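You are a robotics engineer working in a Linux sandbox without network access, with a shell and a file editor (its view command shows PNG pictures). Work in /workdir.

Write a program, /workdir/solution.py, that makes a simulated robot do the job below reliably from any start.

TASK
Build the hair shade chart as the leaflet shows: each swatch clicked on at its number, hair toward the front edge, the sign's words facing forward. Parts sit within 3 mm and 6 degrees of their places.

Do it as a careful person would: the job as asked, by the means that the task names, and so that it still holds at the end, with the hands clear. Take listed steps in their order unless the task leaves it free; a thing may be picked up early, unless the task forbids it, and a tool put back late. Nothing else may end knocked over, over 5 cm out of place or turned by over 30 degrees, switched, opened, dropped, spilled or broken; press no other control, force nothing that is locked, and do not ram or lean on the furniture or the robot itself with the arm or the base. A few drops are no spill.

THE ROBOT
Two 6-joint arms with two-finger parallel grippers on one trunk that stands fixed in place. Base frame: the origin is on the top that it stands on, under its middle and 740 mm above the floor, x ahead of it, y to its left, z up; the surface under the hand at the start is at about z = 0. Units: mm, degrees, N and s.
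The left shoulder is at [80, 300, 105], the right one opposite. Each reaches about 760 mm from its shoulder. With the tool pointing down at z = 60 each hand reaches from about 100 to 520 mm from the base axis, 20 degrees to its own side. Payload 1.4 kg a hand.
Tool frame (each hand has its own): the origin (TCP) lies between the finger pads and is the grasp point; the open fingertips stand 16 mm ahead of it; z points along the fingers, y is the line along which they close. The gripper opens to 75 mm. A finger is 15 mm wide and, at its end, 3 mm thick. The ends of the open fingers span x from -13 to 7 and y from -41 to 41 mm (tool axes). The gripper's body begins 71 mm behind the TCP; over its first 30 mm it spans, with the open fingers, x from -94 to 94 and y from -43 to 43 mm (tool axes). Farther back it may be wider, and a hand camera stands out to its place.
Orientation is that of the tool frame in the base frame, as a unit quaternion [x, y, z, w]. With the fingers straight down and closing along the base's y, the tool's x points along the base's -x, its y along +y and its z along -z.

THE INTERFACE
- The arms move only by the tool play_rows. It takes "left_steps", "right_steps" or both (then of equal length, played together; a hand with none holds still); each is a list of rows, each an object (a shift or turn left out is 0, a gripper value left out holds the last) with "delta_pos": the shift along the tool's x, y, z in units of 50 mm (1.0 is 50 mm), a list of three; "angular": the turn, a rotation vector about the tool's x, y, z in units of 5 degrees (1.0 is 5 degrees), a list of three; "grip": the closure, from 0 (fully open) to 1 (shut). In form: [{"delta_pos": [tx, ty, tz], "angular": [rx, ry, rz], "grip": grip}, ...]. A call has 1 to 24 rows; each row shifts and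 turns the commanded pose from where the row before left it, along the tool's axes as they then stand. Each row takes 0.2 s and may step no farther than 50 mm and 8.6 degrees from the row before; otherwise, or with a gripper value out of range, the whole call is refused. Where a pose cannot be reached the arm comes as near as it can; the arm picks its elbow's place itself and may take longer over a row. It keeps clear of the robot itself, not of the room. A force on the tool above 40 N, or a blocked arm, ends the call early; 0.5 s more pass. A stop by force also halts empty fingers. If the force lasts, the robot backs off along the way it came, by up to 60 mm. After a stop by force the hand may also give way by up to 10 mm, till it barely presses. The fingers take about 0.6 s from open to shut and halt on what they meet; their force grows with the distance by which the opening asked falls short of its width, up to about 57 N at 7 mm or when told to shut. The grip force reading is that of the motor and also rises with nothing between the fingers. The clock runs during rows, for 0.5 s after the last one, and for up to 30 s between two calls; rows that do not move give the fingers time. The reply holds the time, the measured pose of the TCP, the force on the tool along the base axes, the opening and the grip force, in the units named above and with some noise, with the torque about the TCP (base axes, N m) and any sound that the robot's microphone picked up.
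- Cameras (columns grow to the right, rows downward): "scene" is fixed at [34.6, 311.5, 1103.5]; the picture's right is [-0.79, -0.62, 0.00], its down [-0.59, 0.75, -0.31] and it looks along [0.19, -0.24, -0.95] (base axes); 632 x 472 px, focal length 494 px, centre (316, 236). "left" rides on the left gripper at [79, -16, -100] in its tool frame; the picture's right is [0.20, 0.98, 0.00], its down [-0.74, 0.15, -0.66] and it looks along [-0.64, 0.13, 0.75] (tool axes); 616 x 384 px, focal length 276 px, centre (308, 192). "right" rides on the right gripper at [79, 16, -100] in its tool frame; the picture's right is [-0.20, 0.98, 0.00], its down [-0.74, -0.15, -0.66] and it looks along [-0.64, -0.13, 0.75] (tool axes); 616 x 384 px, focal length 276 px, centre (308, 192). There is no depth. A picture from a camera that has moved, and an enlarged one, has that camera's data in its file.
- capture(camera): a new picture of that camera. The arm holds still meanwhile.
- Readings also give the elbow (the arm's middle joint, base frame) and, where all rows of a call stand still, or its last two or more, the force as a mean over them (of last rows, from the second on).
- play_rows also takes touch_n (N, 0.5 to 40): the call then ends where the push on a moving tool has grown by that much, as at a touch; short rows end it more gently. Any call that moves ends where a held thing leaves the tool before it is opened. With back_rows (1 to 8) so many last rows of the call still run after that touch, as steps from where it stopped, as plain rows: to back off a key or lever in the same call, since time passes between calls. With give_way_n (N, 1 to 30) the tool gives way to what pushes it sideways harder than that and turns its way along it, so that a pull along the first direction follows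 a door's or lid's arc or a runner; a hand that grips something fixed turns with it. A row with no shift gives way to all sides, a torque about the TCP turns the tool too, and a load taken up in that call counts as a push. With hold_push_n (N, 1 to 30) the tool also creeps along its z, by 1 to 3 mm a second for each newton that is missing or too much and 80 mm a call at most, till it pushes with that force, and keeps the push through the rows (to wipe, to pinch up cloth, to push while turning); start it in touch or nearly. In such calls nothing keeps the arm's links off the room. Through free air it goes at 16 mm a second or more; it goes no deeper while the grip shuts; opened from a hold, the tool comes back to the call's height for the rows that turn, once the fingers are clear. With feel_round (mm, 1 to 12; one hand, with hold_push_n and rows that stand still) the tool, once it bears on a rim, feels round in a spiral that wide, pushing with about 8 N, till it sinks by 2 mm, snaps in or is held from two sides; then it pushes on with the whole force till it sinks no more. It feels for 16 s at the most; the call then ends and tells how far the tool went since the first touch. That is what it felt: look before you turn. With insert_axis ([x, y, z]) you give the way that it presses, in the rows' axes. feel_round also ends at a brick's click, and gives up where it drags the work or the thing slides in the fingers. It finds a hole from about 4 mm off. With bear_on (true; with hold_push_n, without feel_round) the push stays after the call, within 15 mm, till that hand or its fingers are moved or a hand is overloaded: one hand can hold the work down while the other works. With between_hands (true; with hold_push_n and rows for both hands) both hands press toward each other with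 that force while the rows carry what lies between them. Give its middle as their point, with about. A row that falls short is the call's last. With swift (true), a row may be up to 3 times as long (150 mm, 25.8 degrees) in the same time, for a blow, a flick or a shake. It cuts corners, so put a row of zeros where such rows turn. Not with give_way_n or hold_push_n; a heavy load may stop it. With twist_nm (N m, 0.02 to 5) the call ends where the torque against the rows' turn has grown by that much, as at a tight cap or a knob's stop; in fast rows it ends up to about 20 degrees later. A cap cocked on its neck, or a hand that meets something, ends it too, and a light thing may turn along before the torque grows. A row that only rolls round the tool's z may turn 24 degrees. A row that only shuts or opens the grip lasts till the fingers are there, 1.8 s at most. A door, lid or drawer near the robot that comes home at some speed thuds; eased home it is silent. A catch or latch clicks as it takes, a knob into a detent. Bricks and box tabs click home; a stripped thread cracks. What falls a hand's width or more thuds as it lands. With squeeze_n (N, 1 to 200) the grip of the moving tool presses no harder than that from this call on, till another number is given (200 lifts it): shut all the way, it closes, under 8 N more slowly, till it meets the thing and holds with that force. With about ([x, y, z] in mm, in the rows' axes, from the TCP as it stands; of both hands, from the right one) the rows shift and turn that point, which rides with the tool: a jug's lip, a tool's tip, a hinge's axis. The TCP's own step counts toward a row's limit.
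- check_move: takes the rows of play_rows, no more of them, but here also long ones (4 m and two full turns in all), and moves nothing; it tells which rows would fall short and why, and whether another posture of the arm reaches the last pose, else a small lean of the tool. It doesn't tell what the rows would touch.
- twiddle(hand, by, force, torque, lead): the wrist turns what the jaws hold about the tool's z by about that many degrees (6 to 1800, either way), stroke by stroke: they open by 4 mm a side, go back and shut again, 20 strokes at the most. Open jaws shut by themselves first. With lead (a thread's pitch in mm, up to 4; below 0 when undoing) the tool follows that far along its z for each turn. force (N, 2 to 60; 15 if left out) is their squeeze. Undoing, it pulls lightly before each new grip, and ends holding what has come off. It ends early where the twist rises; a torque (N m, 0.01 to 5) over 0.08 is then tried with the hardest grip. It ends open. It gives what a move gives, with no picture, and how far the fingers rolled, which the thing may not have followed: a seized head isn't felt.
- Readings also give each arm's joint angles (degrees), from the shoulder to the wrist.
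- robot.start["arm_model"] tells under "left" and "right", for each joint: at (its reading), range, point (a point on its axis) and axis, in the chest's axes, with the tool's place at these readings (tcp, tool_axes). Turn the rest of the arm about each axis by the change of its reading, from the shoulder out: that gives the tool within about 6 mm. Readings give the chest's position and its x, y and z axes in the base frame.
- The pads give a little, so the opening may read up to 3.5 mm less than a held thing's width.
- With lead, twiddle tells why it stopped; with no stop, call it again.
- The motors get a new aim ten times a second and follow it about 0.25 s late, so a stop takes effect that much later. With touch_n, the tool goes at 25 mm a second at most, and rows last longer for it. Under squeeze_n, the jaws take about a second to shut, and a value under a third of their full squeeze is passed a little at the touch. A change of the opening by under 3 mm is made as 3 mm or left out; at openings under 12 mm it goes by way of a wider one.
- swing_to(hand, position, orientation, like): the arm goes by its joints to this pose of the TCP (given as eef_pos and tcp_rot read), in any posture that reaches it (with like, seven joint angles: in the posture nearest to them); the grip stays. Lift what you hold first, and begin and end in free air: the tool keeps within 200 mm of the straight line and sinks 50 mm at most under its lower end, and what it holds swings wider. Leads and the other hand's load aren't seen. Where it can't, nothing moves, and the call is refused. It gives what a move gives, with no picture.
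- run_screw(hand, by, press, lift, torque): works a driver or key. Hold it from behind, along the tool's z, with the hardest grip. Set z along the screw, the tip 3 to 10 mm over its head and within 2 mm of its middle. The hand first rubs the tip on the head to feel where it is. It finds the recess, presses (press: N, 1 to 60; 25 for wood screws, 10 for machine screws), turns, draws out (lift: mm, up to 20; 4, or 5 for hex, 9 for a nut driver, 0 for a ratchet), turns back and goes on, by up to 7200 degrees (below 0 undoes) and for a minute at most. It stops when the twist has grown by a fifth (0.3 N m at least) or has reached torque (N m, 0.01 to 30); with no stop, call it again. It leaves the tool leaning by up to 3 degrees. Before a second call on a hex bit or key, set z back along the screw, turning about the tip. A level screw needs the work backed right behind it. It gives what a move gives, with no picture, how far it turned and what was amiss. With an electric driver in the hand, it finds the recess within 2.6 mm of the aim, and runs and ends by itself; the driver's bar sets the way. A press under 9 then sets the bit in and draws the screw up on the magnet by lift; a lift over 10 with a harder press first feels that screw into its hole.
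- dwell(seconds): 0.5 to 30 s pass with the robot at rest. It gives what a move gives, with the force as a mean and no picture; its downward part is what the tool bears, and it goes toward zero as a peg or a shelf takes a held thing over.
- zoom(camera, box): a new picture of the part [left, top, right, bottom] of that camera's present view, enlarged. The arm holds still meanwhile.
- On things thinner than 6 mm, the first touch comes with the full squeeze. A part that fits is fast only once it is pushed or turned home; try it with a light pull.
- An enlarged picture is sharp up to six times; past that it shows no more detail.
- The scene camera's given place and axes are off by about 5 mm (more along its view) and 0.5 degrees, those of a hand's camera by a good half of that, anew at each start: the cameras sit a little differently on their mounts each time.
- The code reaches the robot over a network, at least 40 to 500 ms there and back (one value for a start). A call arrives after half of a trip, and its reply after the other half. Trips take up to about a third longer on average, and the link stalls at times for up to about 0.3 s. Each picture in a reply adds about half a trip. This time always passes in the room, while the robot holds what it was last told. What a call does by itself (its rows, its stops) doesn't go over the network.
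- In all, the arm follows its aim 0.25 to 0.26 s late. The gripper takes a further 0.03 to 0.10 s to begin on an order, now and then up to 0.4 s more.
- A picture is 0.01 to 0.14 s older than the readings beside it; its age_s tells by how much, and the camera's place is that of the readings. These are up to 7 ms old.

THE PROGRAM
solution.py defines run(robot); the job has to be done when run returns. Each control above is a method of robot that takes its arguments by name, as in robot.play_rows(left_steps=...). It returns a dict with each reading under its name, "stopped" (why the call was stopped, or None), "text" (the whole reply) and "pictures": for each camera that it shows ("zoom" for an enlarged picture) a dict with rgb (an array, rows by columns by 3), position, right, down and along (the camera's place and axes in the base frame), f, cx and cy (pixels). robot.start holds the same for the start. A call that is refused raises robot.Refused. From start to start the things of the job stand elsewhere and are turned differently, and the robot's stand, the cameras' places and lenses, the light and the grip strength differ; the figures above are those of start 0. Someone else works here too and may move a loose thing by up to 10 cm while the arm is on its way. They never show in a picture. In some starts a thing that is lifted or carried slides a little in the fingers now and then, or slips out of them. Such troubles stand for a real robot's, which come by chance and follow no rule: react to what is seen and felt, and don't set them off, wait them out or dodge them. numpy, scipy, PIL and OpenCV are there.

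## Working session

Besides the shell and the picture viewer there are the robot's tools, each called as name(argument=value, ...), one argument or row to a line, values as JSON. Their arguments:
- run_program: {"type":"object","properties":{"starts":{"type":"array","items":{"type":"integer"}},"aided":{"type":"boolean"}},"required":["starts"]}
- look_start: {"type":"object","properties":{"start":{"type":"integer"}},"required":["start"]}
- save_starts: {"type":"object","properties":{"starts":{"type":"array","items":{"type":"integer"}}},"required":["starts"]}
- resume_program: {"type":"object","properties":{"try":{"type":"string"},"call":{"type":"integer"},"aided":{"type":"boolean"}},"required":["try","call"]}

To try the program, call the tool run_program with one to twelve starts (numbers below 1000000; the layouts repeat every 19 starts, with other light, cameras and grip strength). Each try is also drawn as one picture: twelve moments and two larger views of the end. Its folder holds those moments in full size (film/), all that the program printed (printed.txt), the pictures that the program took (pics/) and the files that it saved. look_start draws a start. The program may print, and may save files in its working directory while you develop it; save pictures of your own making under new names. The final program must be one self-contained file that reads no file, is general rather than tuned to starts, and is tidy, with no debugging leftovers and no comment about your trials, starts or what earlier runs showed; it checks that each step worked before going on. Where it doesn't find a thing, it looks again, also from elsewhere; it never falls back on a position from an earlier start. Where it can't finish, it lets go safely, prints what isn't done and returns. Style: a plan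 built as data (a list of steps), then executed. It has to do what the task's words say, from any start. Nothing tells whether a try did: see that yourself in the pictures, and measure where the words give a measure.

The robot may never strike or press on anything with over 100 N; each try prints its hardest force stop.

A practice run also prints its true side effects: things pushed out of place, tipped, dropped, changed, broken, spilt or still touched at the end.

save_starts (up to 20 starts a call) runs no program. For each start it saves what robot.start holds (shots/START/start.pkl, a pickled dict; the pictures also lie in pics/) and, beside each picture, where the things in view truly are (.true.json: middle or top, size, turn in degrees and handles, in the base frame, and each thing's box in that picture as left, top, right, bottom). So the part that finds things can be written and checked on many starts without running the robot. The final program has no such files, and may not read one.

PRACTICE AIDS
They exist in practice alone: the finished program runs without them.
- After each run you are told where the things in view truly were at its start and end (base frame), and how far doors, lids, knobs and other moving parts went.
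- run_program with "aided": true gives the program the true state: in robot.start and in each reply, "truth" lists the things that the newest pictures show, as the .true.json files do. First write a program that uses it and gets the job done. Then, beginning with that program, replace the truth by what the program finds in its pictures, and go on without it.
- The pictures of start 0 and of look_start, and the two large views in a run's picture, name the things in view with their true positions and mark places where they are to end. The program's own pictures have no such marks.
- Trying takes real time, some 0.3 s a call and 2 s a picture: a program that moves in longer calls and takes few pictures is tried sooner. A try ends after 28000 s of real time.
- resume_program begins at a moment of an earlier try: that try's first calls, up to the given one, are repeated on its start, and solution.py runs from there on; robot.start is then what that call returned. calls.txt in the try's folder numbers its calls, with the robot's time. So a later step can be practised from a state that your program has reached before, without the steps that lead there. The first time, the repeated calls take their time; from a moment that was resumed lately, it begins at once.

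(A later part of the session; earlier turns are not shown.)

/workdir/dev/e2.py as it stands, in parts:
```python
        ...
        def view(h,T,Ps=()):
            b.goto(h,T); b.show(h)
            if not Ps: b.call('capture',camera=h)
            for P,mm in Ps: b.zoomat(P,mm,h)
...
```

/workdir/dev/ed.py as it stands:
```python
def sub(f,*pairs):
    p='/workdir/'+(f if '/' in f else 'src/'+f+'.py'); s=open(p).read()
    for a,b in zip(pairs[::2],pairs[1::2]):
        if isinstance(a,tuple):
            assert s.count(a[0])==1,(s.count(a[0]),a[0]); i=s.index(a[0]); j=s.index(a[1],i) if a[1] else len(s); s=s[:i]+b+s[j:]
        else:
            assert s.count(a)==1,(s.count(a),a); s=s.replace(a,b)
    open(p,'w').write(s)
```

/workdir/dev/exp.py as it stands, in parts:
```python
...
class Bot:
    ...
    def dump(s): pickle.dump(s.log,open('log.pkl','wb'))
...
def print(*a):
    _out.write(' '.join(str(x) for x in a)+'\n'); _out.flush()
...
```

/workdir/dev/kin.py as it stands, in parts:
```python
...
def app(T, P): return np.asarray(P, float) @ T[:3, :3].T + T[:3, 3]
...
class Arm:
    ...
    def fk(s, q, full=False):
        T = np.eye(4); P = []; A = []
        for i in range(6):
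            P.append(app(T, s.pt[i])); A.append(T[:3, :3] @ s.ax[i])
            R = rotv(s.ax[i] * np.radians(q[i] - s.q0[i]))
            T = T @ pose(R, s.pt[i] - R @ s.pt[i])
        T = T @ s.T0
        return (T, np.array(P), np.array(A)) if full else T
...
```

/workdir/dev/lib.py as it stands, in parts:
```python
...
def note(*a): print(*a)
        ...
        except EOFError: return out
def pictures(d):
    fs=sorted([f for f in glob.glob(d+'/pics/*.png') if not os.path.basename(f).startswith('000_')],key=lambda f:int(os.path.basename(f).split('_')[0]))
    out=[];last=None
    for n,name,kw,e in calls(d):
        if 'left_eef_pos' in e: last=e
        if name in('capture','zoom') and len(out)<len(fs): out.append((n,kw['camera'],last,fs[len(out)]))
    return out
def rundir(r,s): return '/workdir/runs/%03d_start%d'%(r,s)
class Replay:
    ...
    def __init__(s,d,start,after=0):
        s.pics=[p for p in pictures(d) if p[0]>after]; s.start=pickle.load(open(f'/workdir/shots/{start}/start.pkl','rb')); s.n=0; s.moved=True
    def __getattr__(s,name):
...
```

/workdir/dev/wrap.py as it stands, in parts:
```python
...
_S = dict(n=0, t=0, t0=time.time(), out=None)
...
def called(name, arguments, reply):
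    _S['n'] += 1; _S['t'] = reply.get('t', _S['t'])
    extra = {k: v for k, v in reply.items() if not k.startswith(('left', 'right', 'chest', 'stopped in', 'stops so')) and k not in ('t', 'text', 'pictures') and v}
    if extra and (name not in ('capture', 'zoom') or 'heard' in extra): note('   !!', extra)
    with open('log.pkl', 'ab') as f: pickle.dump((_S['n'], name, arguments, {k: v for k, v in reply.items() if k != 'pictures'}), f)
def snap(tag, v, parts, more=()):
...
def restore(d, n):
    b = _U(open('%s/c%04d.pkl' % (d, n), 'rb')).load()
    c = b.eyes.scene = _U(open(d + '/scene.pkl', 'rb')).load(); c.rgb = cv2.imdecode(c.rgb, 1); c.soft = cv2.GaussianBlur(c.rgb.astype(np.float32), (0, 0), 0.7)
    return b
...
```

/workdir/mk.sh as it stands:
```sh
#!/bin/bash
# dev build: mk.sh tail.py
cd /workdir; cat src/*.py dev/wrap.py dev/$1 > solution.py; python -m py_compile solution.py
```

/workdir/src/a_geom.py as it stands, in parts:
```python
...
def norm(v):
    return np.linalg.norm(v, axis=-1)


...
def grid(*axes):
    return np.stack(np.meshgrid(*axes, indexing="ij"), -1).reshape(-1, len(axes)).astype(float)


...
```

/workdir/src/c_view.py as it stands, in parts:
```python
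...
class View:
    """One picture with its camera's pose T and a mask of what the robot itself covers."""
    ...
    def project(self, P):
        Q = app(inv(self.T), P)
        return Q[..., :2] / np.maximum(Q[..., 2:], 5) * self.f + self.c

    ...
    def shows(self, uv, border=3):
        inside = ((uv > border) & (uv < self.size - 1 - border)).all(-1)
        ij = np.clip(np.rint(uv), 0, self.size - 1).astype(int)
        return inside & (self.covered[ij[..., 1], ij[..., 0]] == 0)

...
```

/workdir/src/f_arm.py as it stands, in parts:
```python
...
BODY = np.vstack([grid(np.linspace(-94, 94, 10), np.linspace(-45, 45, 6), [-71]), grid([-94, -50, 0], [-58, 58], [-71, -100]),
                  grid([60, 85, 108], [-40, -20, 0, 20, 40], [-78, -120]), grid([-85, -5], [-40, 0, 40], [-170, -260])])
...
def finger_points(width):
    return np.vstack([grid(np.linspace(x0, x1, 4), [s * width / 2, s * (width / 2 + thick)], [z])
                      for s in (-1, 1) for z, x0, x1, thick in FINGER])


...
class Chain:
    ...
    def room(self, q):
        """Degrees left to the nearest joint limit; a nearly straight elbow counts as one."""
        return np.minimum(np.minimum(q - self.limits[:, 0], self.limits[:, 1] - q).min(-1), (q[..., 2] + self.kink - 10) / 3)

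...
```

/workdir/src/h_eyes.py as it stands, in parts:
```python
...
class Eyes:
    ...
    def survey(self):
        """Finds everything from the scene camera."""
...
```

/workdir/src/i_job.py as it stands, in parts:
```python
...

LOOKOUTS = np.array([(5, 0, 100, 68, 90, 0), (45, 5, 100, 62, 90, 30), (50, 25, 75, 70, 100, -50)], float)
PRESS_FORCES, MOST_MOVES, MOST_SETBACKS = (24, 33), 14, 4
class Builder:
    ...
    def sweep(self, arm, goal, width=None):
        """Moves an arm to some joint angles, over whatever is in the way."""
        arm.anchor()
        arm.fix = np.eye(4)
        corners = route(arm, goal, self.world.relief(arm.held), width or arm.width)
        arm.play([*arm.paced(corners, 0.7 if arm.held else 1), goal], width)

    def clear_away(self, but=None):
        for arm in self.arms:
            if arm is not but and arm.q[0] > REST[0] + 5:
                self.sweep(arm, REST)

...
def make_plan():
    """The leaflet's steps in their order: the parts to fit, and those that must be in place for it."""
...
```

```bash
cd /workdir/runs && grep -e "hunt" -e "confirm left post" -e "!!" -e chart 020_start87/out.txt | grep -v snap | cut -c1-200 | head -50; grep -e "in hand" -e DOWN -e " move" 020_start87/out.txt | awk '$1<455' | cut -c1-150; ls 020_start87/*survey*
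```

```text
15 15   hunt sign [ 449.18 -249.57 5.9 ] 0 0 [0.79 0.6 0.61 0.59]
15 15   hunt fashion strip [317.26 372.18 6. ] 0 0 [0.83 0.77 0. 0.5 ]
15 15   hunt swatch 6.4 [ 199.23 -283.93 6. ] 79 0 [0.79 0.89 0.63 0.49]
15 15   hunt swatch 9.5 [ 297.27 -246.91 6. ] 0 0 [0.77 0.9 0.64 0.49]
15 15   hunt swatch 5.6 [ 383.87 -141.26 5.9 ] -1 0 [0.8 0.88 0.61 0.48]
15 15   hunt left post [ 279.09 -192.19 9.08] 164 20 [0.99 0.84 0.31 0.48]
15 15   hunt swatch T3 [ 211.79 -140.27 6. ] -1 0 [0.78 0.88 0.6 0.46]
15 15   hunt swatch 10.0 [ 297.96 -140.63 5.9 ] -1 0 [0.72 0.93 0.63 0.46]
15 15   hunt warm strip [425.18 371.3 5.9 ] 0 0 [0.78 0.77 0. 0.45]
15 15   hunt swatch 1.0 [ 296.94 -300.06 6. ] 0 0 [0.73 0.86 0.63 0.41]
15 15   hunt swatch 7.0 [ 211.54 -193.38 6. ] -1 0 [0.78 0.81 0.61 0.39]
15 15   hunt swatch 4.0 [ 383.2 -247.41 5.9 ] 0 0 [0.74 0.83 0.64 0.39]
15 15   hunt swatch V2 [ 211.13 -246.49 6. ] 0 0 [0.77 0.79 0.64 0.38]
15 15   hunt swatch S1 [ 383.51 -194.43 5.9 ] -1 0 [0.77 0.8 0.63 0.38]
15 15   hunt swatch B1 [ 371.79 -287.65 5.9 ] 164 0 [0.73 0.87 0.53 0.36]
15 15   hunt natural strip [209.22 373.11 6. ] 0 0 [0.7 0.71 0. 0.31]
15 15   hunt swatch 8.3 [ 297.54 -193.86 6. ] 0 0 [0.64 0.82 0.61 0.26]
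15 15   hunt right post [ 207.14 -415.9 -0. ] -158 0 [0.72 0.8 0.09 0.07]
107 202   chart [-0.36 -0.27 0. 0. 0. 0.06] 0.66 2120
107 202   confirm left post [-0.06 -0.1 -0. -0. 0. -0.08] [0.99 0.88 0.35]
236 450   chart [ 0.21 0.12 0. 0. -0. 0.03] 0.69 2391
236 450   confirm left post [ 0.14 -0.06 -0. -0. 0. -0.05] [0.99 0.89 0.27]
368 704   chart [ 0.18 0.13 0. -0. 0. -0.02] 0.71 2683
368 704   confirm left post [0. 0. 0. 0. 0. 0.] [0. 0. 0.]
368 704   hunt left post [ 410.44 -372.44 9.08] 148 20 [ 0.71 0.69 0. -0.1 ]
521 1007   chart [ 0.13 -0.01 0. 0. 0. 0. ] 0.73 2905
521 1007   confirm left post [-0.06 0.02 -0. 0. 0. 0. ] [0. 0. 0.]
521 1007   hunt left post [327.02 -68.5 38.98] 150 20 [ 0.55 0.62 0.15 -0.25]
557 1074   chart [-0. -0.02 0. 0. 0. 0.01] 0.73 2975
557 1074   confirm left post [0. 0. 0. 0. 0. 0.] [0. 0. 0.]
557 1074   hunt left post [ 400.89 -446.34 3.08] 159 20 [ 0.66 0.56 0. -0.27]
562 1097   hunt left post [ 196.58 -136.33 4.42] 88 3 [ 0.22 0.6 0. -0.78]
577 1117   chart [-0. 0. 0. 0. 0. 0.] 0.73 2975
577 1117   hunt left post [ 405.26 -436.76 3.08] -175 20 [ 0.55 0.73 0. -0.22]
587 1138   hunt left post [ 399.18 -464.1 9. ] 89 90 [0.89 0.77 0. 0.16]
659 1280   chart [ 7.29 0.79 0. -0. 0. 2.26] 0.72 3073
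659 1280   confirm left post [ 0.3 0.48 -0. 0. 0. 2.63] [0.1 0.74 0.35]
707 1372   chart [ 0.09 -0.01 0. 0. 0. -0.02] 0.72 3080
707 1372   confirm left post [ 0.53 0.05 0. 0. 0. -0.08] [0.08 0.69 0.35]
32 76  move left 0.04 True [381.16 41.74 16. ] 2 0 grip [ 0. -0.13 -0.99] [32.1 0. 12.5]
41 92   in hand natural strip [-0.45 0.25 0.43 0.06 -0.08 0.06] [0.45 0.86 0. ]
44 96   in hand natural strip [-0.47 0.24 0.41 0.06 -0.07 0.06] [0.44 0.88 0. ]
47 104   DOWN [[-0.31 1.28 9.51] [-0.55 1.27 8.39]] [-1.3 1.2 1.9]
49 108   in hand natural strip [-0.44 0.16 0.04 0.22 0.37 -0.11] [0.44 0.87 0. ]
52 115   DOWN [[ 0.9 0.64 -2.21] [ 0.38 0.63 -1.98]] [ 0.5 -0.2 -0.9]
55 118  move left 0.03 True [297.19 39.31 16. ] 2 0 grip [ 0. -0.26 -0.97] [32.1 0. 12.5]
65 137   in hand warm strip [0.1 0.24 0.15 0.28 0.09 0.04] [0.54 0.89 0. ]
68 141   in hand warm strip [0.09 0.24 0.16 0.29 0.11 0.04] [0.54 0.89 0. ]
72 151   DOWN [[ 0.53 0.09 -0.02] [ 0.9 0.1 -0.6 ]] [-0.5 0.7 -0.3]
75 154  move left 0.04 True [213.23 36.89 16. ] 2 0 grip [ 0. -0.26 -0.97] [32.1 0. 12.5]
85 174   in hand fashion strip [ 0.08 0.22 0.48 0.32 -0.06 0.1 ] [0.5 0.89 0. ]
88 178   in hand fashion strip [ 0.06 0.21 0.52 0.32 -0.04 0.1 ] [0.5 0.89 0. ]
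90 182   DOWN [[-0.37 0.29 0.17] [ 0.18 0.31 -0.37]] [-0.1 1.4 1.5]
109 216  move right 0.7 True [391.46 119.88 20.2 ] 2 0 grip [ 0.5 0. -0.87] [-4. 0. 9.5]
119 232   in hand swatch 1.0 [ 0.81 -0.08 0.16 -0.04 -0.24 -0.07] [0.13 0.86 0.2 ]
122 237   in hand swatch 1.0 [ 0.77 -0.13 0.12 -0.03 -0.08 -0.04] [0.13 0.77 0.22]
128 252   DOWN [[1.24 0.39 3.44]] [-0.3 -0.6 0.8]
130 255   in hand swatch 1.0 [ 0.74 -0.07 0.19 -0.03 0.05 -0.03] [0.13 0.79 0.2 ]
132 260   DOWN [[0.76 0.71 0.59]] [-1.3 -0.6 2.3]
137 271  move right 1.49 False [ 323.92 -327.82 6. ] -100 0 grip [ 0. 0. -1.] [-1. 0. 9.5]
146 289   in hand swatch 4.0 [ 0.38 -0.15 0.42 -0. -0.52 -0.08] [0.14 0.74 0.14]
150 295  move right 0.22 True [393.02 67.9 20.2 ] 2 0 grip [ 0.38 0. -0.92] [-4. 0. 9.5]
159 311   in hand swatch 4.0 [-0.74 0.09 0.67 -0.03 0.22 0.05] [0.14 0.8 0.14]
162 315   in hand swatch 4.0 [-0.42 0.13 0.06 -0.01 -0.1 0.09] [0.13 0.84 0.24]
167 328   DOWN [[ 0.24 -0.11 4.48]] [-1.5 -0.4 1.3]
169 331   in hand swatch 4.0 [-0.46 0.06 -0.1 0.01 -0.42 0.01] [0.12 0.75 0.32]
171 336   DOWN [[-0.24 0.6 1.12]] [0.2 0.6 2.8]
176 347  move right 0.14 True [394.58 15.93 20.2 ] 2 0 grip [ 0.26 0. -0.97] [-4. 0. 9.5]
185 363   in hand swatch 7.0 [-0.23 -0.08 0.14 0.02 -0.83 -0.04] [0.12 0.8 0.18]
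188 367   in hand swatch 7.0 [ 0.13 -0.07 -0.22 0.04 -0.51 -0.06] [0.11 0.74 0.16]
191 374   DOWN [[-0.26 0.41 0.7 ]] [ 0.5 -0.5 1.4]
196 386  move right 0.6 True [396.13 -36.05 20.2 ] 2 0 grip [ 0. 0. -1.] [-4. 0. 9.5]
205 399   in hand swatch 10.0 [ 0.07 -0.3 -0.23 -0.01 0.8 -0.06] [0.16 0.81 0.36]
208 404   in hand swatch 10.0 [-0.14 -0.03 -0.36 -0.01 0.15 0.03] [0.16 0.82 0.38]
211 411   DOWN [[1.05 0.54 2.77]] [1.4 0.8 4.6]
213 414   in hand swatch 10.0 [-0.2 -0.02 0.15 -0.03 0.77 0.05] [0.16 0.79 0.37]
217 424   DOWN [[1.43 0.33 1.99]] [0.8 2.4 4.4]
238 465  move right 1.36 False [ 323.92 -327.82 6. ] -100 0 grip [ 0. 0. -1.] [-1. 0. 9.5]
248 485   in hand swatch 5.6 [-0.21 -0.11 0.44 -0.01 -0.43 -0.03] [0.16 0.76 0.05]
252 491  move right 0.17 True [307.67 117.49 20.2 ] 2 0 grip [ 0.38 0. -0.92] [-1. 0. 9.5]
261 506   in hand swatch 5.6 [-0.02 -0.15 0.07 0.01 -0.44 0.01] [0.17 0.76 0.14]
264 511   in hand swatch 5.6 [ 0. -0.18 -0.18 0.01 -0.79 0.03] [0.17 0.81 0.14]
267 518   DOWN [[-0.45 0.17 3.72]] [-0.8 0.4 3.5]
269 521   in hand swatch 5.6 [ 0.18 -0.16 -0.51 0.01 -1.17 0.03] [0.16 0.8 0.16]
272 528   DOWN [[-0.63 0.31 1.11]] [ 0.4 -0.6 1.5]
277 539  move right 0.3 True [309.25 65.51 20.2 ] 2 0 grip [ 0.13 0. -0.99] [-4. 0. 9.5]
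287 559   in hand swatch 6.4 [-0.57 0.08 0.04 -0.03 -0.27 0.06] [0.16 0.84 0.24]
290 563   in hand swatch 6.4 [-1.17 0.16 -0.81 -0.03 0.46 0.1 ] [0.15 0.81 0.47]
293 570   DOWN [[0.05 0.09 1.53]] [-0.7 -0.6 3.5]
298 582  move right 1.87 False [ 292.81 -128.29 5.9 ] 140 0 grip [-0.13 0. -0.99] [-1. 0. 9.5]
309 605   in hand swatch 8.3 [ 1.83 0. 0.27 0.01 -0.9 -0.09] [0.53 0.8 0.17]
313 612  move right 0.17 True [310.84 13.54 20.2 ] 2 0 grip [ 0.26 0. -0.97] [-4. 0. 9.5]
323 630   in hand swatch 8.3 [-0.17 -0.08 -0.28 -0.01 -0.64 -0.02] [0.18 0.79 0.19]
326 634   in hand swatch 8.3 [-0.05 -0.07 -0.02 0.03 -0.05 -0.06] [0.17 0.75 0.14]
329 641   DOWN [[-0.26 0.29 0.88]] [-0.2 -0.7 0.7]
334 652  move right 0.27 True [312.42 -38.44 20.2 ] 2 0 grip [ 0.26 0. -0.97] [-4. 0. 9.5]
343 667   in hand swatch 9.5 [ 0.63 -0. 0.05 0.04 0.21 0. ] [0.18 0.76 0.29]
346 672   in hand swatch 9.5 [ 0.42 0.11 0.03 0.03 0.74 -0. ] [0.17 0.81 0.36]
349 679   DOWN [[0.64 1. 0.62]] [-0.1 -0.3 5.1]
370 720  move right 3.52 False [ 311.92 -315.82 6. ] -100 0 grip [-0.26 0. -0.97] [-1. 0. 9.5]
380 739   in hand swatch V2 [-0.4 0.07 0.92 -0.03 -0.54 0.05] [0.51 0.83 0.18]
384 745  move right 0.16 True [223.9 115.09 20.2 ] 2 0 grip [ 0.26 0. -0.97] [-4. 0. 9.5]
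393 760   in hand swatch V2 [-0.39 0.08 0.59 -0.04 0.4 0.08] [0.18 0.71 0.29]
396 764   in hand swatch V2 [-0.03 0.15 -0.04 -0. 0.41 0.08] [0.18 0.8 0.46]
399 772   DOWN [[-0.78 0.83 1.18]] [0.8 0.2 3.7]
404 783  move right 0.51 True [225.47 63.12 20.2 ] 2 0 grip [-0. 0. -1.] [-4. 0. 9.5]
415 807   in hand swatch B1 [-0.01 -0.06 0.56 0.04 -0.37 0.03] [0.47 0.73 0.06]
418 811   in hand swatch B1 [ 0.32 -0.08 0.17 0.02 -0.29 0.08] [0.46 0.67 0.08]
421 818   DOWN [[ 0.41 -0.18 -0.03]] [-0.3 0.6 3.6]
426 829  move right 0.14 True [227.04 11.14 20.2 ] 2 0 grip [ 0.26 0. -0.97] [-4. 0. 9.5]
436 847   in hand swatch T3 [ 1.03 -0.3 0.04 0.03 -0.72 -0.08] [0.2 0.82 0.17]
439 852   in hand swatch T3 [ 1.28 -0.3 0.5 0.02 0.54 -0.07] [0.2 0.81 0.11]
441 856   DOWN [[-0.25 -0. -0.39]] [-0.5 0.2 3.6]
446 868  move right 0.57 True [228.61 -40.84 20.2 ] 2 0 grip [ 0.13 0. -0.99] [-1. 0. 9.5]
020_start87/s0015_survey.jpg
020_start87/s0107_survey.jpg
020_start87/s0236_survey.jpg
020_start87/s0368_survey.jpg
020_start87/s0521_survey.jpg
020_start87/s0557_survey.jpg
020_start87/s0577_survey.jpg
020_start87/s0659_survey.jpg
020_start87/s0707_survey.jpg
```

```bash
cd /workdir/runs/020_start87 && python - <<'EOF'
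import cv2
a=cv2.imread('s0015_survey.jpg'); print(a.shape); cv2.imwrite('/workdir/v/a.jpg',cv2.resize(a,None,fx=.8,fy=.8,interpolation=cv2.INTER_AREA))
EOF
ls ../*/scene.pkl | wc -l; ls ../*/scene.pkl | tr '\n' ' '
```

```text
(1078, 1831, 3)
25
../007_start3/scene.pkl ../007_start4/scene.pkl ../008_start3/scene.pkl ../008_start4/scene.pkl ../010_start2/scene.pkl ../010_start3/scene.pkl ../010_start7/scene.pkl ../010_start9/scene.pkl ../012_start19/scene.pkl ../012_start21/scene.pkl ../012_start24/scene.pkl ../012_start25/scene.pkl ../012_start26/scene.pkl ../012_start27/scene.pkl ../017_start32/scene.pkl ../017_start39/scene.pkl ../017_start40/scene.pkl ../017_start44/scene.pkl ../017_start47/scene.pkl ../020_start76/scene.pkl ../020_start80/scene.pkl ../020_start81/scene.pkl ../020_start84/scene.pkl ../020_start86/scene.pkl ../020_start87/scene.pkl 
```

View /workdir/v/a.jpg

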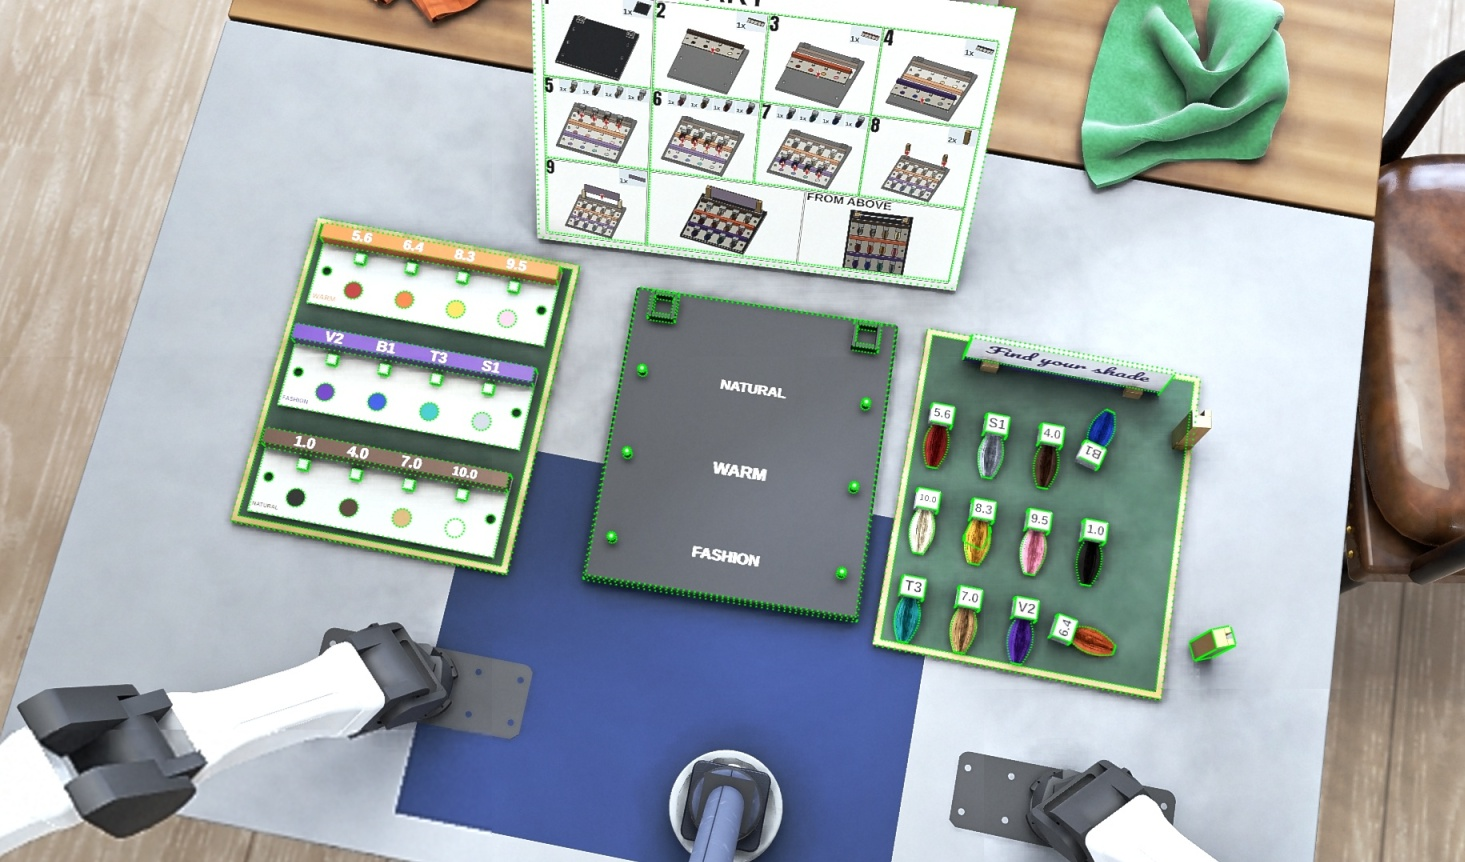

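```bash
cd /workdir/dev && python - <<'EOF'
s=open('wrap.py').read()
s=s.replace("""    with open('log.pkl', 'ab')""","""    if name in ('capture', 'zoom'):
        os.makedirs('my', exist_ok=True); k = 'zoom' if name == 'zoom' else arguments['camera']; p = reply['pictures'][k]; f = 'my/%04d_%s' % (_S['n'], k)
        cv2.imwrite(f + '.png', np.ascontiguousarray(np.asarray(p['rgb'], np.uint8)[:, :, ::-1]), [cv2.IMWRITE_PNG_COMPRESSION, 1])
        __import__('json').dump({a: np.asarray(b).tolist() for a, b in p.items() if a != 'rgb'}, open(f + '.json', 'w'))
    if _S['n'] == 1: pickle.dump(_S['robot'].start, open('start.pkl', 'wb'))
    with open('log.pkl', 'ab')""")
open('wrap.py','w').write(s)
s=open('lib.py').read()
s=s.replace("""def pictures(d):
    fs=sorted([f for f in glob.glob(d+'/pics/*.png') if not os.path.basename(f).startswith('000_')],key=lambda f:int(os.path.basename(f).split('_')[0]))""","""def pictures(d):
    fs=sorted(glob.glob(d+'/my/*.png'))""")
s=s.replace("open(f'/workdir/shots/{start}/start.pkl','rb')","open(d+'/start.pkl','rb')")
open('lib.py','w').write(s)
EOF
cat > cams.py <<'EOF'
import json,glob,numpy as np
R=[]
for f in glob.glob('/workdir/shots/*/pics/000_scene.json'):
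    j=json.load(open(f)); p=np.array(j['position']); d=p-(345,60,0)
    R.append((round(np.degrees(np.arcsin(d[2]/np.linalg.norm(d)))),int(f.split('/')[3]),int(f.split('/')[3])%19,p.round().tolist(),round(j['f'])))
print(len(R))
for r in sorted(R)[:30]: print(r)
EOF
python cams.py; cat x3.py sv.py lv.py; ls ../shots | sort -n | tr '\n' ' '
```

```text
98
(21, 20, 1, [124.0, -810.0, 337.0], 516)
(21, 330033, 3, [-465.0, -978.0, 508.0], 648)
(35, 110011, 1, [-583.0, 907.0, 869.0], 648)
(40, 550055, 5, [-247.0, -880.0, 920.0], 648)
(42, 27, 8, [-314.0, -864.0, 1017.0], 648)
(42, 60, 3, [-493.0, -1045.0, 1255.0], 648)
(43, 69, 12, [-281.0, -1189.0, 1289.0], 648)
(44, 23, 4, [-23.0, -895.0, 997.0], 648)
(45, 440044, 4, [-24.0, -879.0, 1015.0], 648)
(47, 2, 2, [-446.0, -965.0, 1386.0], 648)
(47, 16, 16, [-514.0, -949.0, 1419.0], 648)
(49, 220022, 2, [-282.0, -1009.0, 1434.0], 648)
(58, 12, 12, [-84.0, 492.0, 986.0], 483)
(66, 1, 1, [-235.0, 326.0, 1403.0], 648)
(66, 77, 1, [-171.0, 409.0, 1413.0], 648)
(67, 18, 18, [-5.0, 337.0, 1051.0], 470)
(67, 56, 18, [-115.0, 405.0, 1378.0], 648)
(67, 68, 11, [-115.0, 406.0, 1387.0], 648)
(68, 11, 11, [-1.0, 320.0, 1067.0], 476)
(68, 26, 7, [-164.0, 289.0, 1414.0], 648)
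(68, 37, 18, [-92.0, 403.0, 1385.0], 648)
(68, 61, 4, [80.0, 387.0, 1048.0], 435)
(69, 5, 5, [-50.0, 200.0, 1110.0], 521)
(69, 8, 8, [21.0, 341.0, 1100.0], 480)
(69, 15, 15, [19.0, 324.0, 1091.0], 480)
(69, 59, 2, [60.0, 366.0, 1095.0], 461)
(69, 65, 8, [-24.0, 266.0, 1110.0], 534)
(69, 72, 15, [-15.0, 292.0, 1092.0], 503)
(69, 75, 18, [55.0, 347.0, 1063.0], 449)
(69, 880088, 8, [-18.0, 265.0, 1112.0], 531)
def run(robot):
    _S['robot']=robot
    try:
        plan=make_plan(); b=Builder(robot,[p for s in plan for p in s.parts]); b.plan=plan
        globals()['stitch']=lambda whole,tiles,scale: whole
        b.eyes.survey=b.eyes.scene_view; b.eyes.look=lambda arm: arm.view(); b.world.missing=lambda: []
        b.get_ready()
    except Exception: note(traceback.format_exc())
    raise SystemError
exec(open('lib.py').read())
import resource
def one(r,s,look=True):
    global note
    log=open(f'/workdir/v/sv_{s}.txt','w')
    def note(*a): print(*a,file=log,flush=True)
    R=Replay(rundir(r,s),s); b=Builder(R,make_parts()); t=time.process_time()
    try:
        b.survey(); miss=[(p.name,round(float(p.evidence),2)) for p in b.world.things if p.T is None or p in b.world.doubtful()]; t1=time.process_time()-t
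        b.survey=lambda:None
        if look: b.get_ready()
    except Setback as e: print(s,e); return
    del b.survey
    off,E=errors(b.world,s); e=np.array(list(E.values())); ok=norm(e)<5
    print(s,'off',np.round(off,1),'rms',np.round(np.sqrt((e[ok]**2).mean(0)),1),'missed',miss,'still',[p.name for p in b.world.doubtful()],'bad',{k:np.round(v) for k,v in E.items() if norm(v)>=5 and not (k[-2:] in('B1','T3','S1','.0') and norm(v)>30 and {p.name:p for p in b.world.things}[k].evidence>.3)},'trays',*[np.round(app(b.world.M,t.T[:3,3])[:2],1) for t in b.world.trays if t.T is not None],'cpu %.0f+%.0f'%(t1,time.process_time()-t-t1),'MB',resource.getrusage(0).ru_maxrss//1000,flush=True)
    os.makedirs(f'/workdir/v/w{s}',exist_ok=True); os.chdir(f'/workdir/v/w{s}'); os.system('rm -f *.pkl'); _S['robot']=R; checkpoint(b,'')
if __name__=='__main__':
    a=sys.argv[1]
    for r,s in (SURVEYS[int(a[1])::2] if a[0]=='h' else [x for x in SURVEYS if str(x[1]) in a.split(',')]): one(r,s,len(sys.argv)>2)
exec(open('lib.py').read())
def note(*a): pass
out={}
for r,s in SURVEYS[int(sys.argv[1])::2]:
    if s==330033: continue
    R=Replay(rundir(r,s),s); b=Builder(R,make_parts()); b.link.call('play_rows'); v=b.eyes.scene_view(); w=b.world; table=Relief([]); Tray.proof=0.6
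    b.eyes.find(v,w.base,TABLE,table)
    for t,y in zip(w.trays,(330,-330)): b.eyes.find(v,t,around(app(w.base.T,(0,y,0)),240),table)
    parts=[]
    for t in truth(s):
        sh={'base':Base,'strip':Strip,'swatch':Swatch}.get(t['name'].split()[-1])
        if sh and (sh is not Strip or t['centre'][2]==16):
            T=pose(Rz(t['yaw_deg']+90 if 'yaw_deg' in t else t['yaw']+90),t['centre'])@shift(20*(sh is Swatch)); T[2,3]=6*(sh is not Base); parts.append((sh.shape,T))
    eye=shift(*v.T[:3,3]); a,c=unit(parts[0][1][:3,3]-eye[:3,3]),unit(w.base.T[:3,3]-eye[:3,3]); M=turned_about(eye[:3,3],rotv(np.cross(a,c)))
    f=fit([v],[(x,M@T) for x,T in parts],pose(v.T[:3,:3],w.base.T[:3,3]),(2,2,12,.7,.7,.7),tries=4000); M=f.move@M
    tw=to_twist(inv(eye)@M@eye)
    fits=[fit([v],[x],eye,(200,200,40,4,4,6),tries=0) for x in w.shapes()]
    print(s,'el %.0f'%np.degrees(np.arcsin(-c[2])),'%.2f'%f.score,np.round(tw,2),'|',*[np.round(g.twist[3:5]-tw[3:5],2) for g in fits],'dz',np.round([app(inv(M)@g.move,x[1][:3,3])[2] for g,x in zip(fits,w.shapes())],1),'sd',np.sqrt(np.diag(fits[0].cov))[3:5],flush=True)
    v._likeness={}; v._edge_maps=None; v.soft=None
    pickle.dump(dict(v=v.__dict__,M=M,flats=[g.move@x[1] for g,x in zip(fits,w.shapes())],found=[x[1] for x in w.shapes()]),open(f'/workdir/v/lv{s}.pkl','wb'))
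0 1 2 3 4 5 6 7 8 9 10 11 12 13 14 15 16 17 18 19 20 21 22 23 24 25 26 27 28 29 30 31 32 33 34 35 36 37 38 39 40 41 42 43 44 45 46 47 48 49 50 51 52 53 54 55 56 57 58 59 60 61 62 63 64 65 66 67 68 69 70 71 72 73 74 75 76 77 1001 2002 3003 4004 5005 6006 7007 8008 9009 10010 110011 123456 220022 330033 440044 550055 660066 770077 880088 990099 
```

```bash
cd /workdir/dev && cat > cov.py <<'EOF'
exec(open('/workdir/dev/lib.py').read())
b=restore(rundir(20,86),32); b.link.state=dict(b.link.state,left_gripper_width=75,right_gripper_width=75)
st=pickle.load(open('/workdir/shots/0/start.pkl','rb'))
b.link.view=lambda cam,zoom=1: View(st['pictures'][cam])
print(b.arms[0].chain.limits.T)
G=grid(np.arange(130,590,10),np.arange(-500,610,10),[10]); G=G[~((G[:,0]>520)&(np.abs(G[:,1]-60)<210))]
V={}
for a in b.arms: a.correction.x[:]=0; a.fix=np.eye(4); V[a]=a.view()
def cover(a,q):
    v=V[a]; v.T=a.chain.fk(np.array(q,float))@a.mount
    ok=np.all([v.shows(v.project(G+d)) for d in ((0,0,0),(22,0,0),(-22,0,0),(0,22,0),(0,-22,0),(0,0,30))],0)
    d=v.T[:3,3]-G
    return ok&(d[:,2]/norm(d)>0.6)
if __name__=='__main__':
    Q=[np.array([t,l,e,p-l-e,90,r],float) for t in range(-60,80,15) for l in (-40,-25,-10,5,20) for e in (60,75,90,105,120) for p in (150,160,170,180,190) for r in (-60,-30,0,30,60)]
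    a=b.arms[0]; Q=[q for q in Q if a.chain.room(q)>2 and app(a.chain.fk(q),np.r_[BODY,finger_points(75)])[:,2].min()>125]
    print(len(Q))
    C={(a,i):cover(a,q) for a in b.arms for i,q in enumerate(Q)}
    w=np.exp(-0.5*((G[:,0]-340)/170)**2)*np.exp(-0.5*(np.maximum(0,np.abs(G[:,1]-60)-400)/100)**2); tot=w.sum()
    for k in range(10):
        key=max(C,key=lambda k:w@C[k]); a,i=key; T=a.chain.fk(Q[i]); print(a.hand,Q[i],T[:3,3],(T@a.mount)[:3,3],'%.3f'%(w@C[key]/tot)); w=w*np.where(C[key],0.1,1)
EOF
python cov.py
```

```text
[[-148.  -88.    2.  -88.    2. -118.]
 [ 173.  118.  175.   88.  178.  118.]]
1410
right [ 60. -10.  75.  85.  90.  60.] [162.98 -45.47 303.8 ] [ 58.04 -69.5  380.1 ] 0.429
left [  0. -25.  90.  85.  90.  60.] [266.23 261.91 283.16] [195.76 187.94 355.82] 0.233
right [ 30. -25.  90.  85.  90.  60.] [ 219.51 -163.93  283.07] [ 116.62 -132.27  359.37] 0.150
right [ 75. -10.  75.  85.  90.  60.] [ 93.59 -27.49 303.8 ] [ -1.55 -77.86 380.1 ] 0.109
left [-15. -10.  90.  80.  90.   0.] [297.51 363.6  225.84] [199.76 321.26 291.94] 0.059
right [  0. -25.  90.  85.  90.  60.] [ 266.18 -261.92  283.07] [ 192.9  -183.05  359.37] 0.058
left [-15. -10.  75.  85.  90.  60.] [332.55 333.6  303.89] [283.62 243.9  376.54] 0.022
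left [ 75. -25.  90.  85.  90.  60.] [ 76.59  90.94 283.16] [-13.11 139.86 355.82] 0.019
right [ 45. -10.  75.  85.  90.  60.] [225.34 -80.8  303.8 ] [117.77 -76.84 380.1 ] 0.009
right [  0. -25. 105.  80.  90.  60.] [ 260.76 -261.92  212.57] [ 201.85 -183.05  300.43] 0.006
```

```bash
cd /workdir/dev && cat > cov2.py <<'EOF'
exec(open('/workdir/dev/cov.py').read().replace("__main__","x").replace(">0.6",">0.72"))
Q=[np.array([t,l,e,p-l-e,90,r],float) for t in range(-60,80,15) for l in (-40,-25,-10,5,20) for e in (60,75,90,105,120) for p in (145,155,165,175) for r in (-90,-60,-30,0,30,60,90)]
a=b.arms[0]; H=np.r_[BODY,finger_points(75)]
Q=[q for q in Q if a.chain.room(q)>2 and app(a.chain.fk(q),H)[:,2].min()>125 and norm(app(a.chain.fk(q),H)[:,:2]).min()>130 and app(a.chain.fk(q),H)[:,0].max()<520]
print(len(Q))
C={i:[cover(a,q) for a in b.arms] for i,q in enumerate(Q)}
w=np.exp(-0.5*((G[:,0]-340)/170)**2)*np.exp(-0.5*(np.maximum(0,np.abs(G[:,1]-60)-400)/100)**2); tot=w.sum(); n=0
for k in range(6):
    i=max(C,key=lambda k:w@(C[k][0]|C[k][1])); T=a.chain.fk(Q[i]); c=C[i][0]|C[i][1]; print(Q[i],T[:3,3],(T@a.mount)[:3,3],'%.3f'%(w@c/tot)); w=w*np.where(c,0.1,1); n=n+C[i][0]+C[i][1]
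    if k in(2,3):
        D={(x,y):m for (x,y,_),m in zip(G,n)}
        for x in range(570,120,-30): print(''.join(str(D.get((x,y),' ')).replace('0','.') for y in range(600,-510,-20)))
EOF
python cov2.py
```

```text
[[-148.  -88.    2.  -88.    2. -118.]
 [ 173.  118.  175.   88.  178.  118.]]
1829
[ 30. -10.  75.  80.  90.  90.] [305.34 107.59 326.15] [229.44  63.18 415.5 ] 0.481
[-15.   5.  60.  80.  90.  90.] [436.04 355.25 329.15] [413.77 270.18 418.5 ] 0.301
[45.  5. 75. 85. 90. 90.] [266.56  31.27 237.59] [205.22 -15.45 336.44] 0.130
111111111111.....                     11111......1111111
1111111111111..11                     11111111..11111111
11111111111111111111111112222242222111111111111111111111
11111111111122211111111233322222223332111111112221111111
1111.1111111111...1112223333322323333222111..11111111111
1.....1111111111....222223333223333322222....1111111111.
......11111111111..12222223332223332222221..11111111111.
......11111111111.11222222233222332222222111111111111111
......11111111111111112222222222222222211111111111111111
......11111111111111111122221222122221111111112111111111
......11111112111111111222211121122222111111111211111111
......111111211111222222222111.1112222222222111122111111
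......11112211112222222222111...112222222222221112211111
......1122211111222222111111.....11111222222211111222111
......112211....11111111111......111111111111...11122111
[  0. -25.  90.  80.  90.  90.] [302.95 256.04 305.42] [259.43 179.63 394.77] 0.085
11111111111211111                     11111.111112111111
11111111122221122                     111112221122221111
11111111222222222211111112222242222111111112222222222111
11111112222233322211111233322222223332111112223332222211
1111.122222222211121122233333223233332221121122222222221
1....12222222222111.222223333223333322222.11122222222221
....1122222222222111222222333222333222222211222222222221
....1122222222222122222222233222332222222222222222222222
...1..11111122222222112222222222222222211222222221111111
......11111122222222111122221222122221112222223222111111
......11111223222222211222211121122222112222222322111111
......111122322222333222222111.1112222223333222233211111
......11113322223333322222111...112222233333332223311111
......1123322222333222111111.....11111222333322222332111
......112322111122111111111......11111111112211122232111
[-30. -10.  75.  80.  90.  60.] [330.77 412.35 313.54] [301.48 310.02 379.77] 0.053
[60. 20. 60. 75. 90. 90.] [ 243.3  -105.39  237.01] [ 163.44 -119.91  332.56] 0.029
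```

```bash
cd /workdir/dev && cat > cov3.py <<'EOF'
exec(open('/workdir/dev/cov.py').read().replace("__main__","x").replace(">0.6",">0.72"))
n=0
for k,q in enumerate([(30,-10,75,80,90,90),(50,25,75,70,100,-50),(45,5,100,62,90,30),(-15,5,60,80,90,90),(0,-25,90,80,90,90),(-50,-10,75,80,90,60)]):
    n=n+cover(b.arms[0],q)+cover(b.arms[1],q); print(b.arms[0].chain.fk(np.array(q,float))[:3,3])
    if k in(4,5):
        D={(x,y):m for (x,y,_),m in zip(G,n)}
        for x in range(570,120,-30): print(''.join(str(D.get((x,y),' ')).replace('0','.') for y in range(600,-510,-20)))
EOF
python cov3.py
```

```text
[[-148.  -88.    2.  -88.    2. -118.]
 [ 173.  118.  175.   88.  178.  118.]]
[305.34 107.59 326.15]
[361.86  36.74 127.56]
[265.19  63.68 119.9 ]
[436.04 355.25 329.15]
[302.95 256.04 305.42]
11111111111211111                     11111.111112111111
11111111122221122                     111112221122221111
11111111222222222211111111122222221111111112222222222111
11111112222233322211111111122333221111111112223332222211
1111.122222222211121111111123323321111111121122222222221
1....12222222222111.111111133223331111111.11122222222221
....112222222222211.111111133222331111111111222222222221
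....1122222222222122111111233222332111111222222222222222
...1..11111122222222122222232232232222211222222221111111
......11111122222222222222233343332222223222223222111111
......11111223222222322222233443342222223322222322111111
......11112232222222211111112222111111112222222233211111
......11113322222222211111..12222.1111122222222223311111
......1123322222222111................111222222222332111
......112322111111.........................1111122232111
[276.02 498.18 313.54]
11111111111211111                     11111.111112111111
11111111122221122                     111112221122221111
11111111222222222211111111122222221111111112222222222111
11111112222233322211111111122333221111111112223332222211
1111.122222222211121111111123323321111111121122222222221
1....12222222222111.111111133223331111111.11122222222221
....112222222222211.111111133222331111111111222222222221
....1122222222222122111111233222332111111222222222222222
1..1..11111122222222122222232232232222211222222221111111
11....11111122222222222222233343332222223222223222111111
1111..11111223222222322222233443342222223322222322111111
11111.11112232222222211111112222111111112222222233211111
11111111113322222222211111..12222.1111122222222223311112
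1111112123322222222111................111222222222332222
111111212322111111.........................1111122232122
```

```bash
cd /workdir/dev && sed -i 's/(-50,-10,75,80,90,60)\]/(-40,-10,75,85,90,-20)]/; s/if k in(4,5)/if k==5/' cov3.py && python cov3.py | tail -16; cat > /tmp/e.py <<'EOF'
exec(open('/workdir/dev/ed.py').read())
sub('i_job', """LOOKOUTS = np.array([(5, 0, 100, 68, 90, 0), (45, 5, 100, 62, 90, 30), (50, 25, 75, 70, 100, -50)], float)""",
"""LOOKOUTS = np.array([(30, -10, 75, 80, 90, 90), (50, 25, 75, 70, 100, -50), (45, 5, 100, 62, 90, 30),
                     (0, -25, 90, 80, 90, 90), (-15, 5, 60, 80, 90, 90), (-40, -10, 75, 85, 90, -20)], float)""")
EOF
python /tmp/e.py; cat > x3.py <<'EOF'
def run(robot):
    _S['robot']=robot
    try:
        plan=make_plan(); b=Builder(robot,[p for s in plan for p in s.parts]); b.plan=plan
        globals()['stitch']=lambda whole,tiles,scale: whole
        b.eyes.survey=b.eyes.scene_view; b.survey()
        for arm, q in itertools.product(reversed(b.arms), LOOKOUTS):
            b.clear_away(but=arm); b.sweep(arm, q, 75); arm.view(zoom=1.875)
    except Exception: note(traceback.format_exc())
    raise SystemError
EOF
cd /workdir; ./mk.sh x3.py
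```

```text
[245.84 475.51 294.2 ]
11111111111211111                     11111.111112111111
11111111122221122                     111112221122221111
11111111222222222211111111122222221111111112222222222111
11111112222233322211111111122333221111111112223332222211
1111.233332222211121111111123323321111111121122222233332
1.11123222222222111.111111133223331111111.11122222222332
1111212222222222211.111111133222331111111111222222222221
11..1122222222222122111111233222332111111222222222222222
...1..11111122222222122222232232232222211222222221111111
......11111122222222222222233343332222223222223222111111
......11111223222222322222233443342222223322222322111111
......11112232222222211111112222111111112222222233211111
......11113322222222211111..12222.1111122222222223311111
......1123322222222111................111222222222332111
......112322111111.........................1111122232111
```

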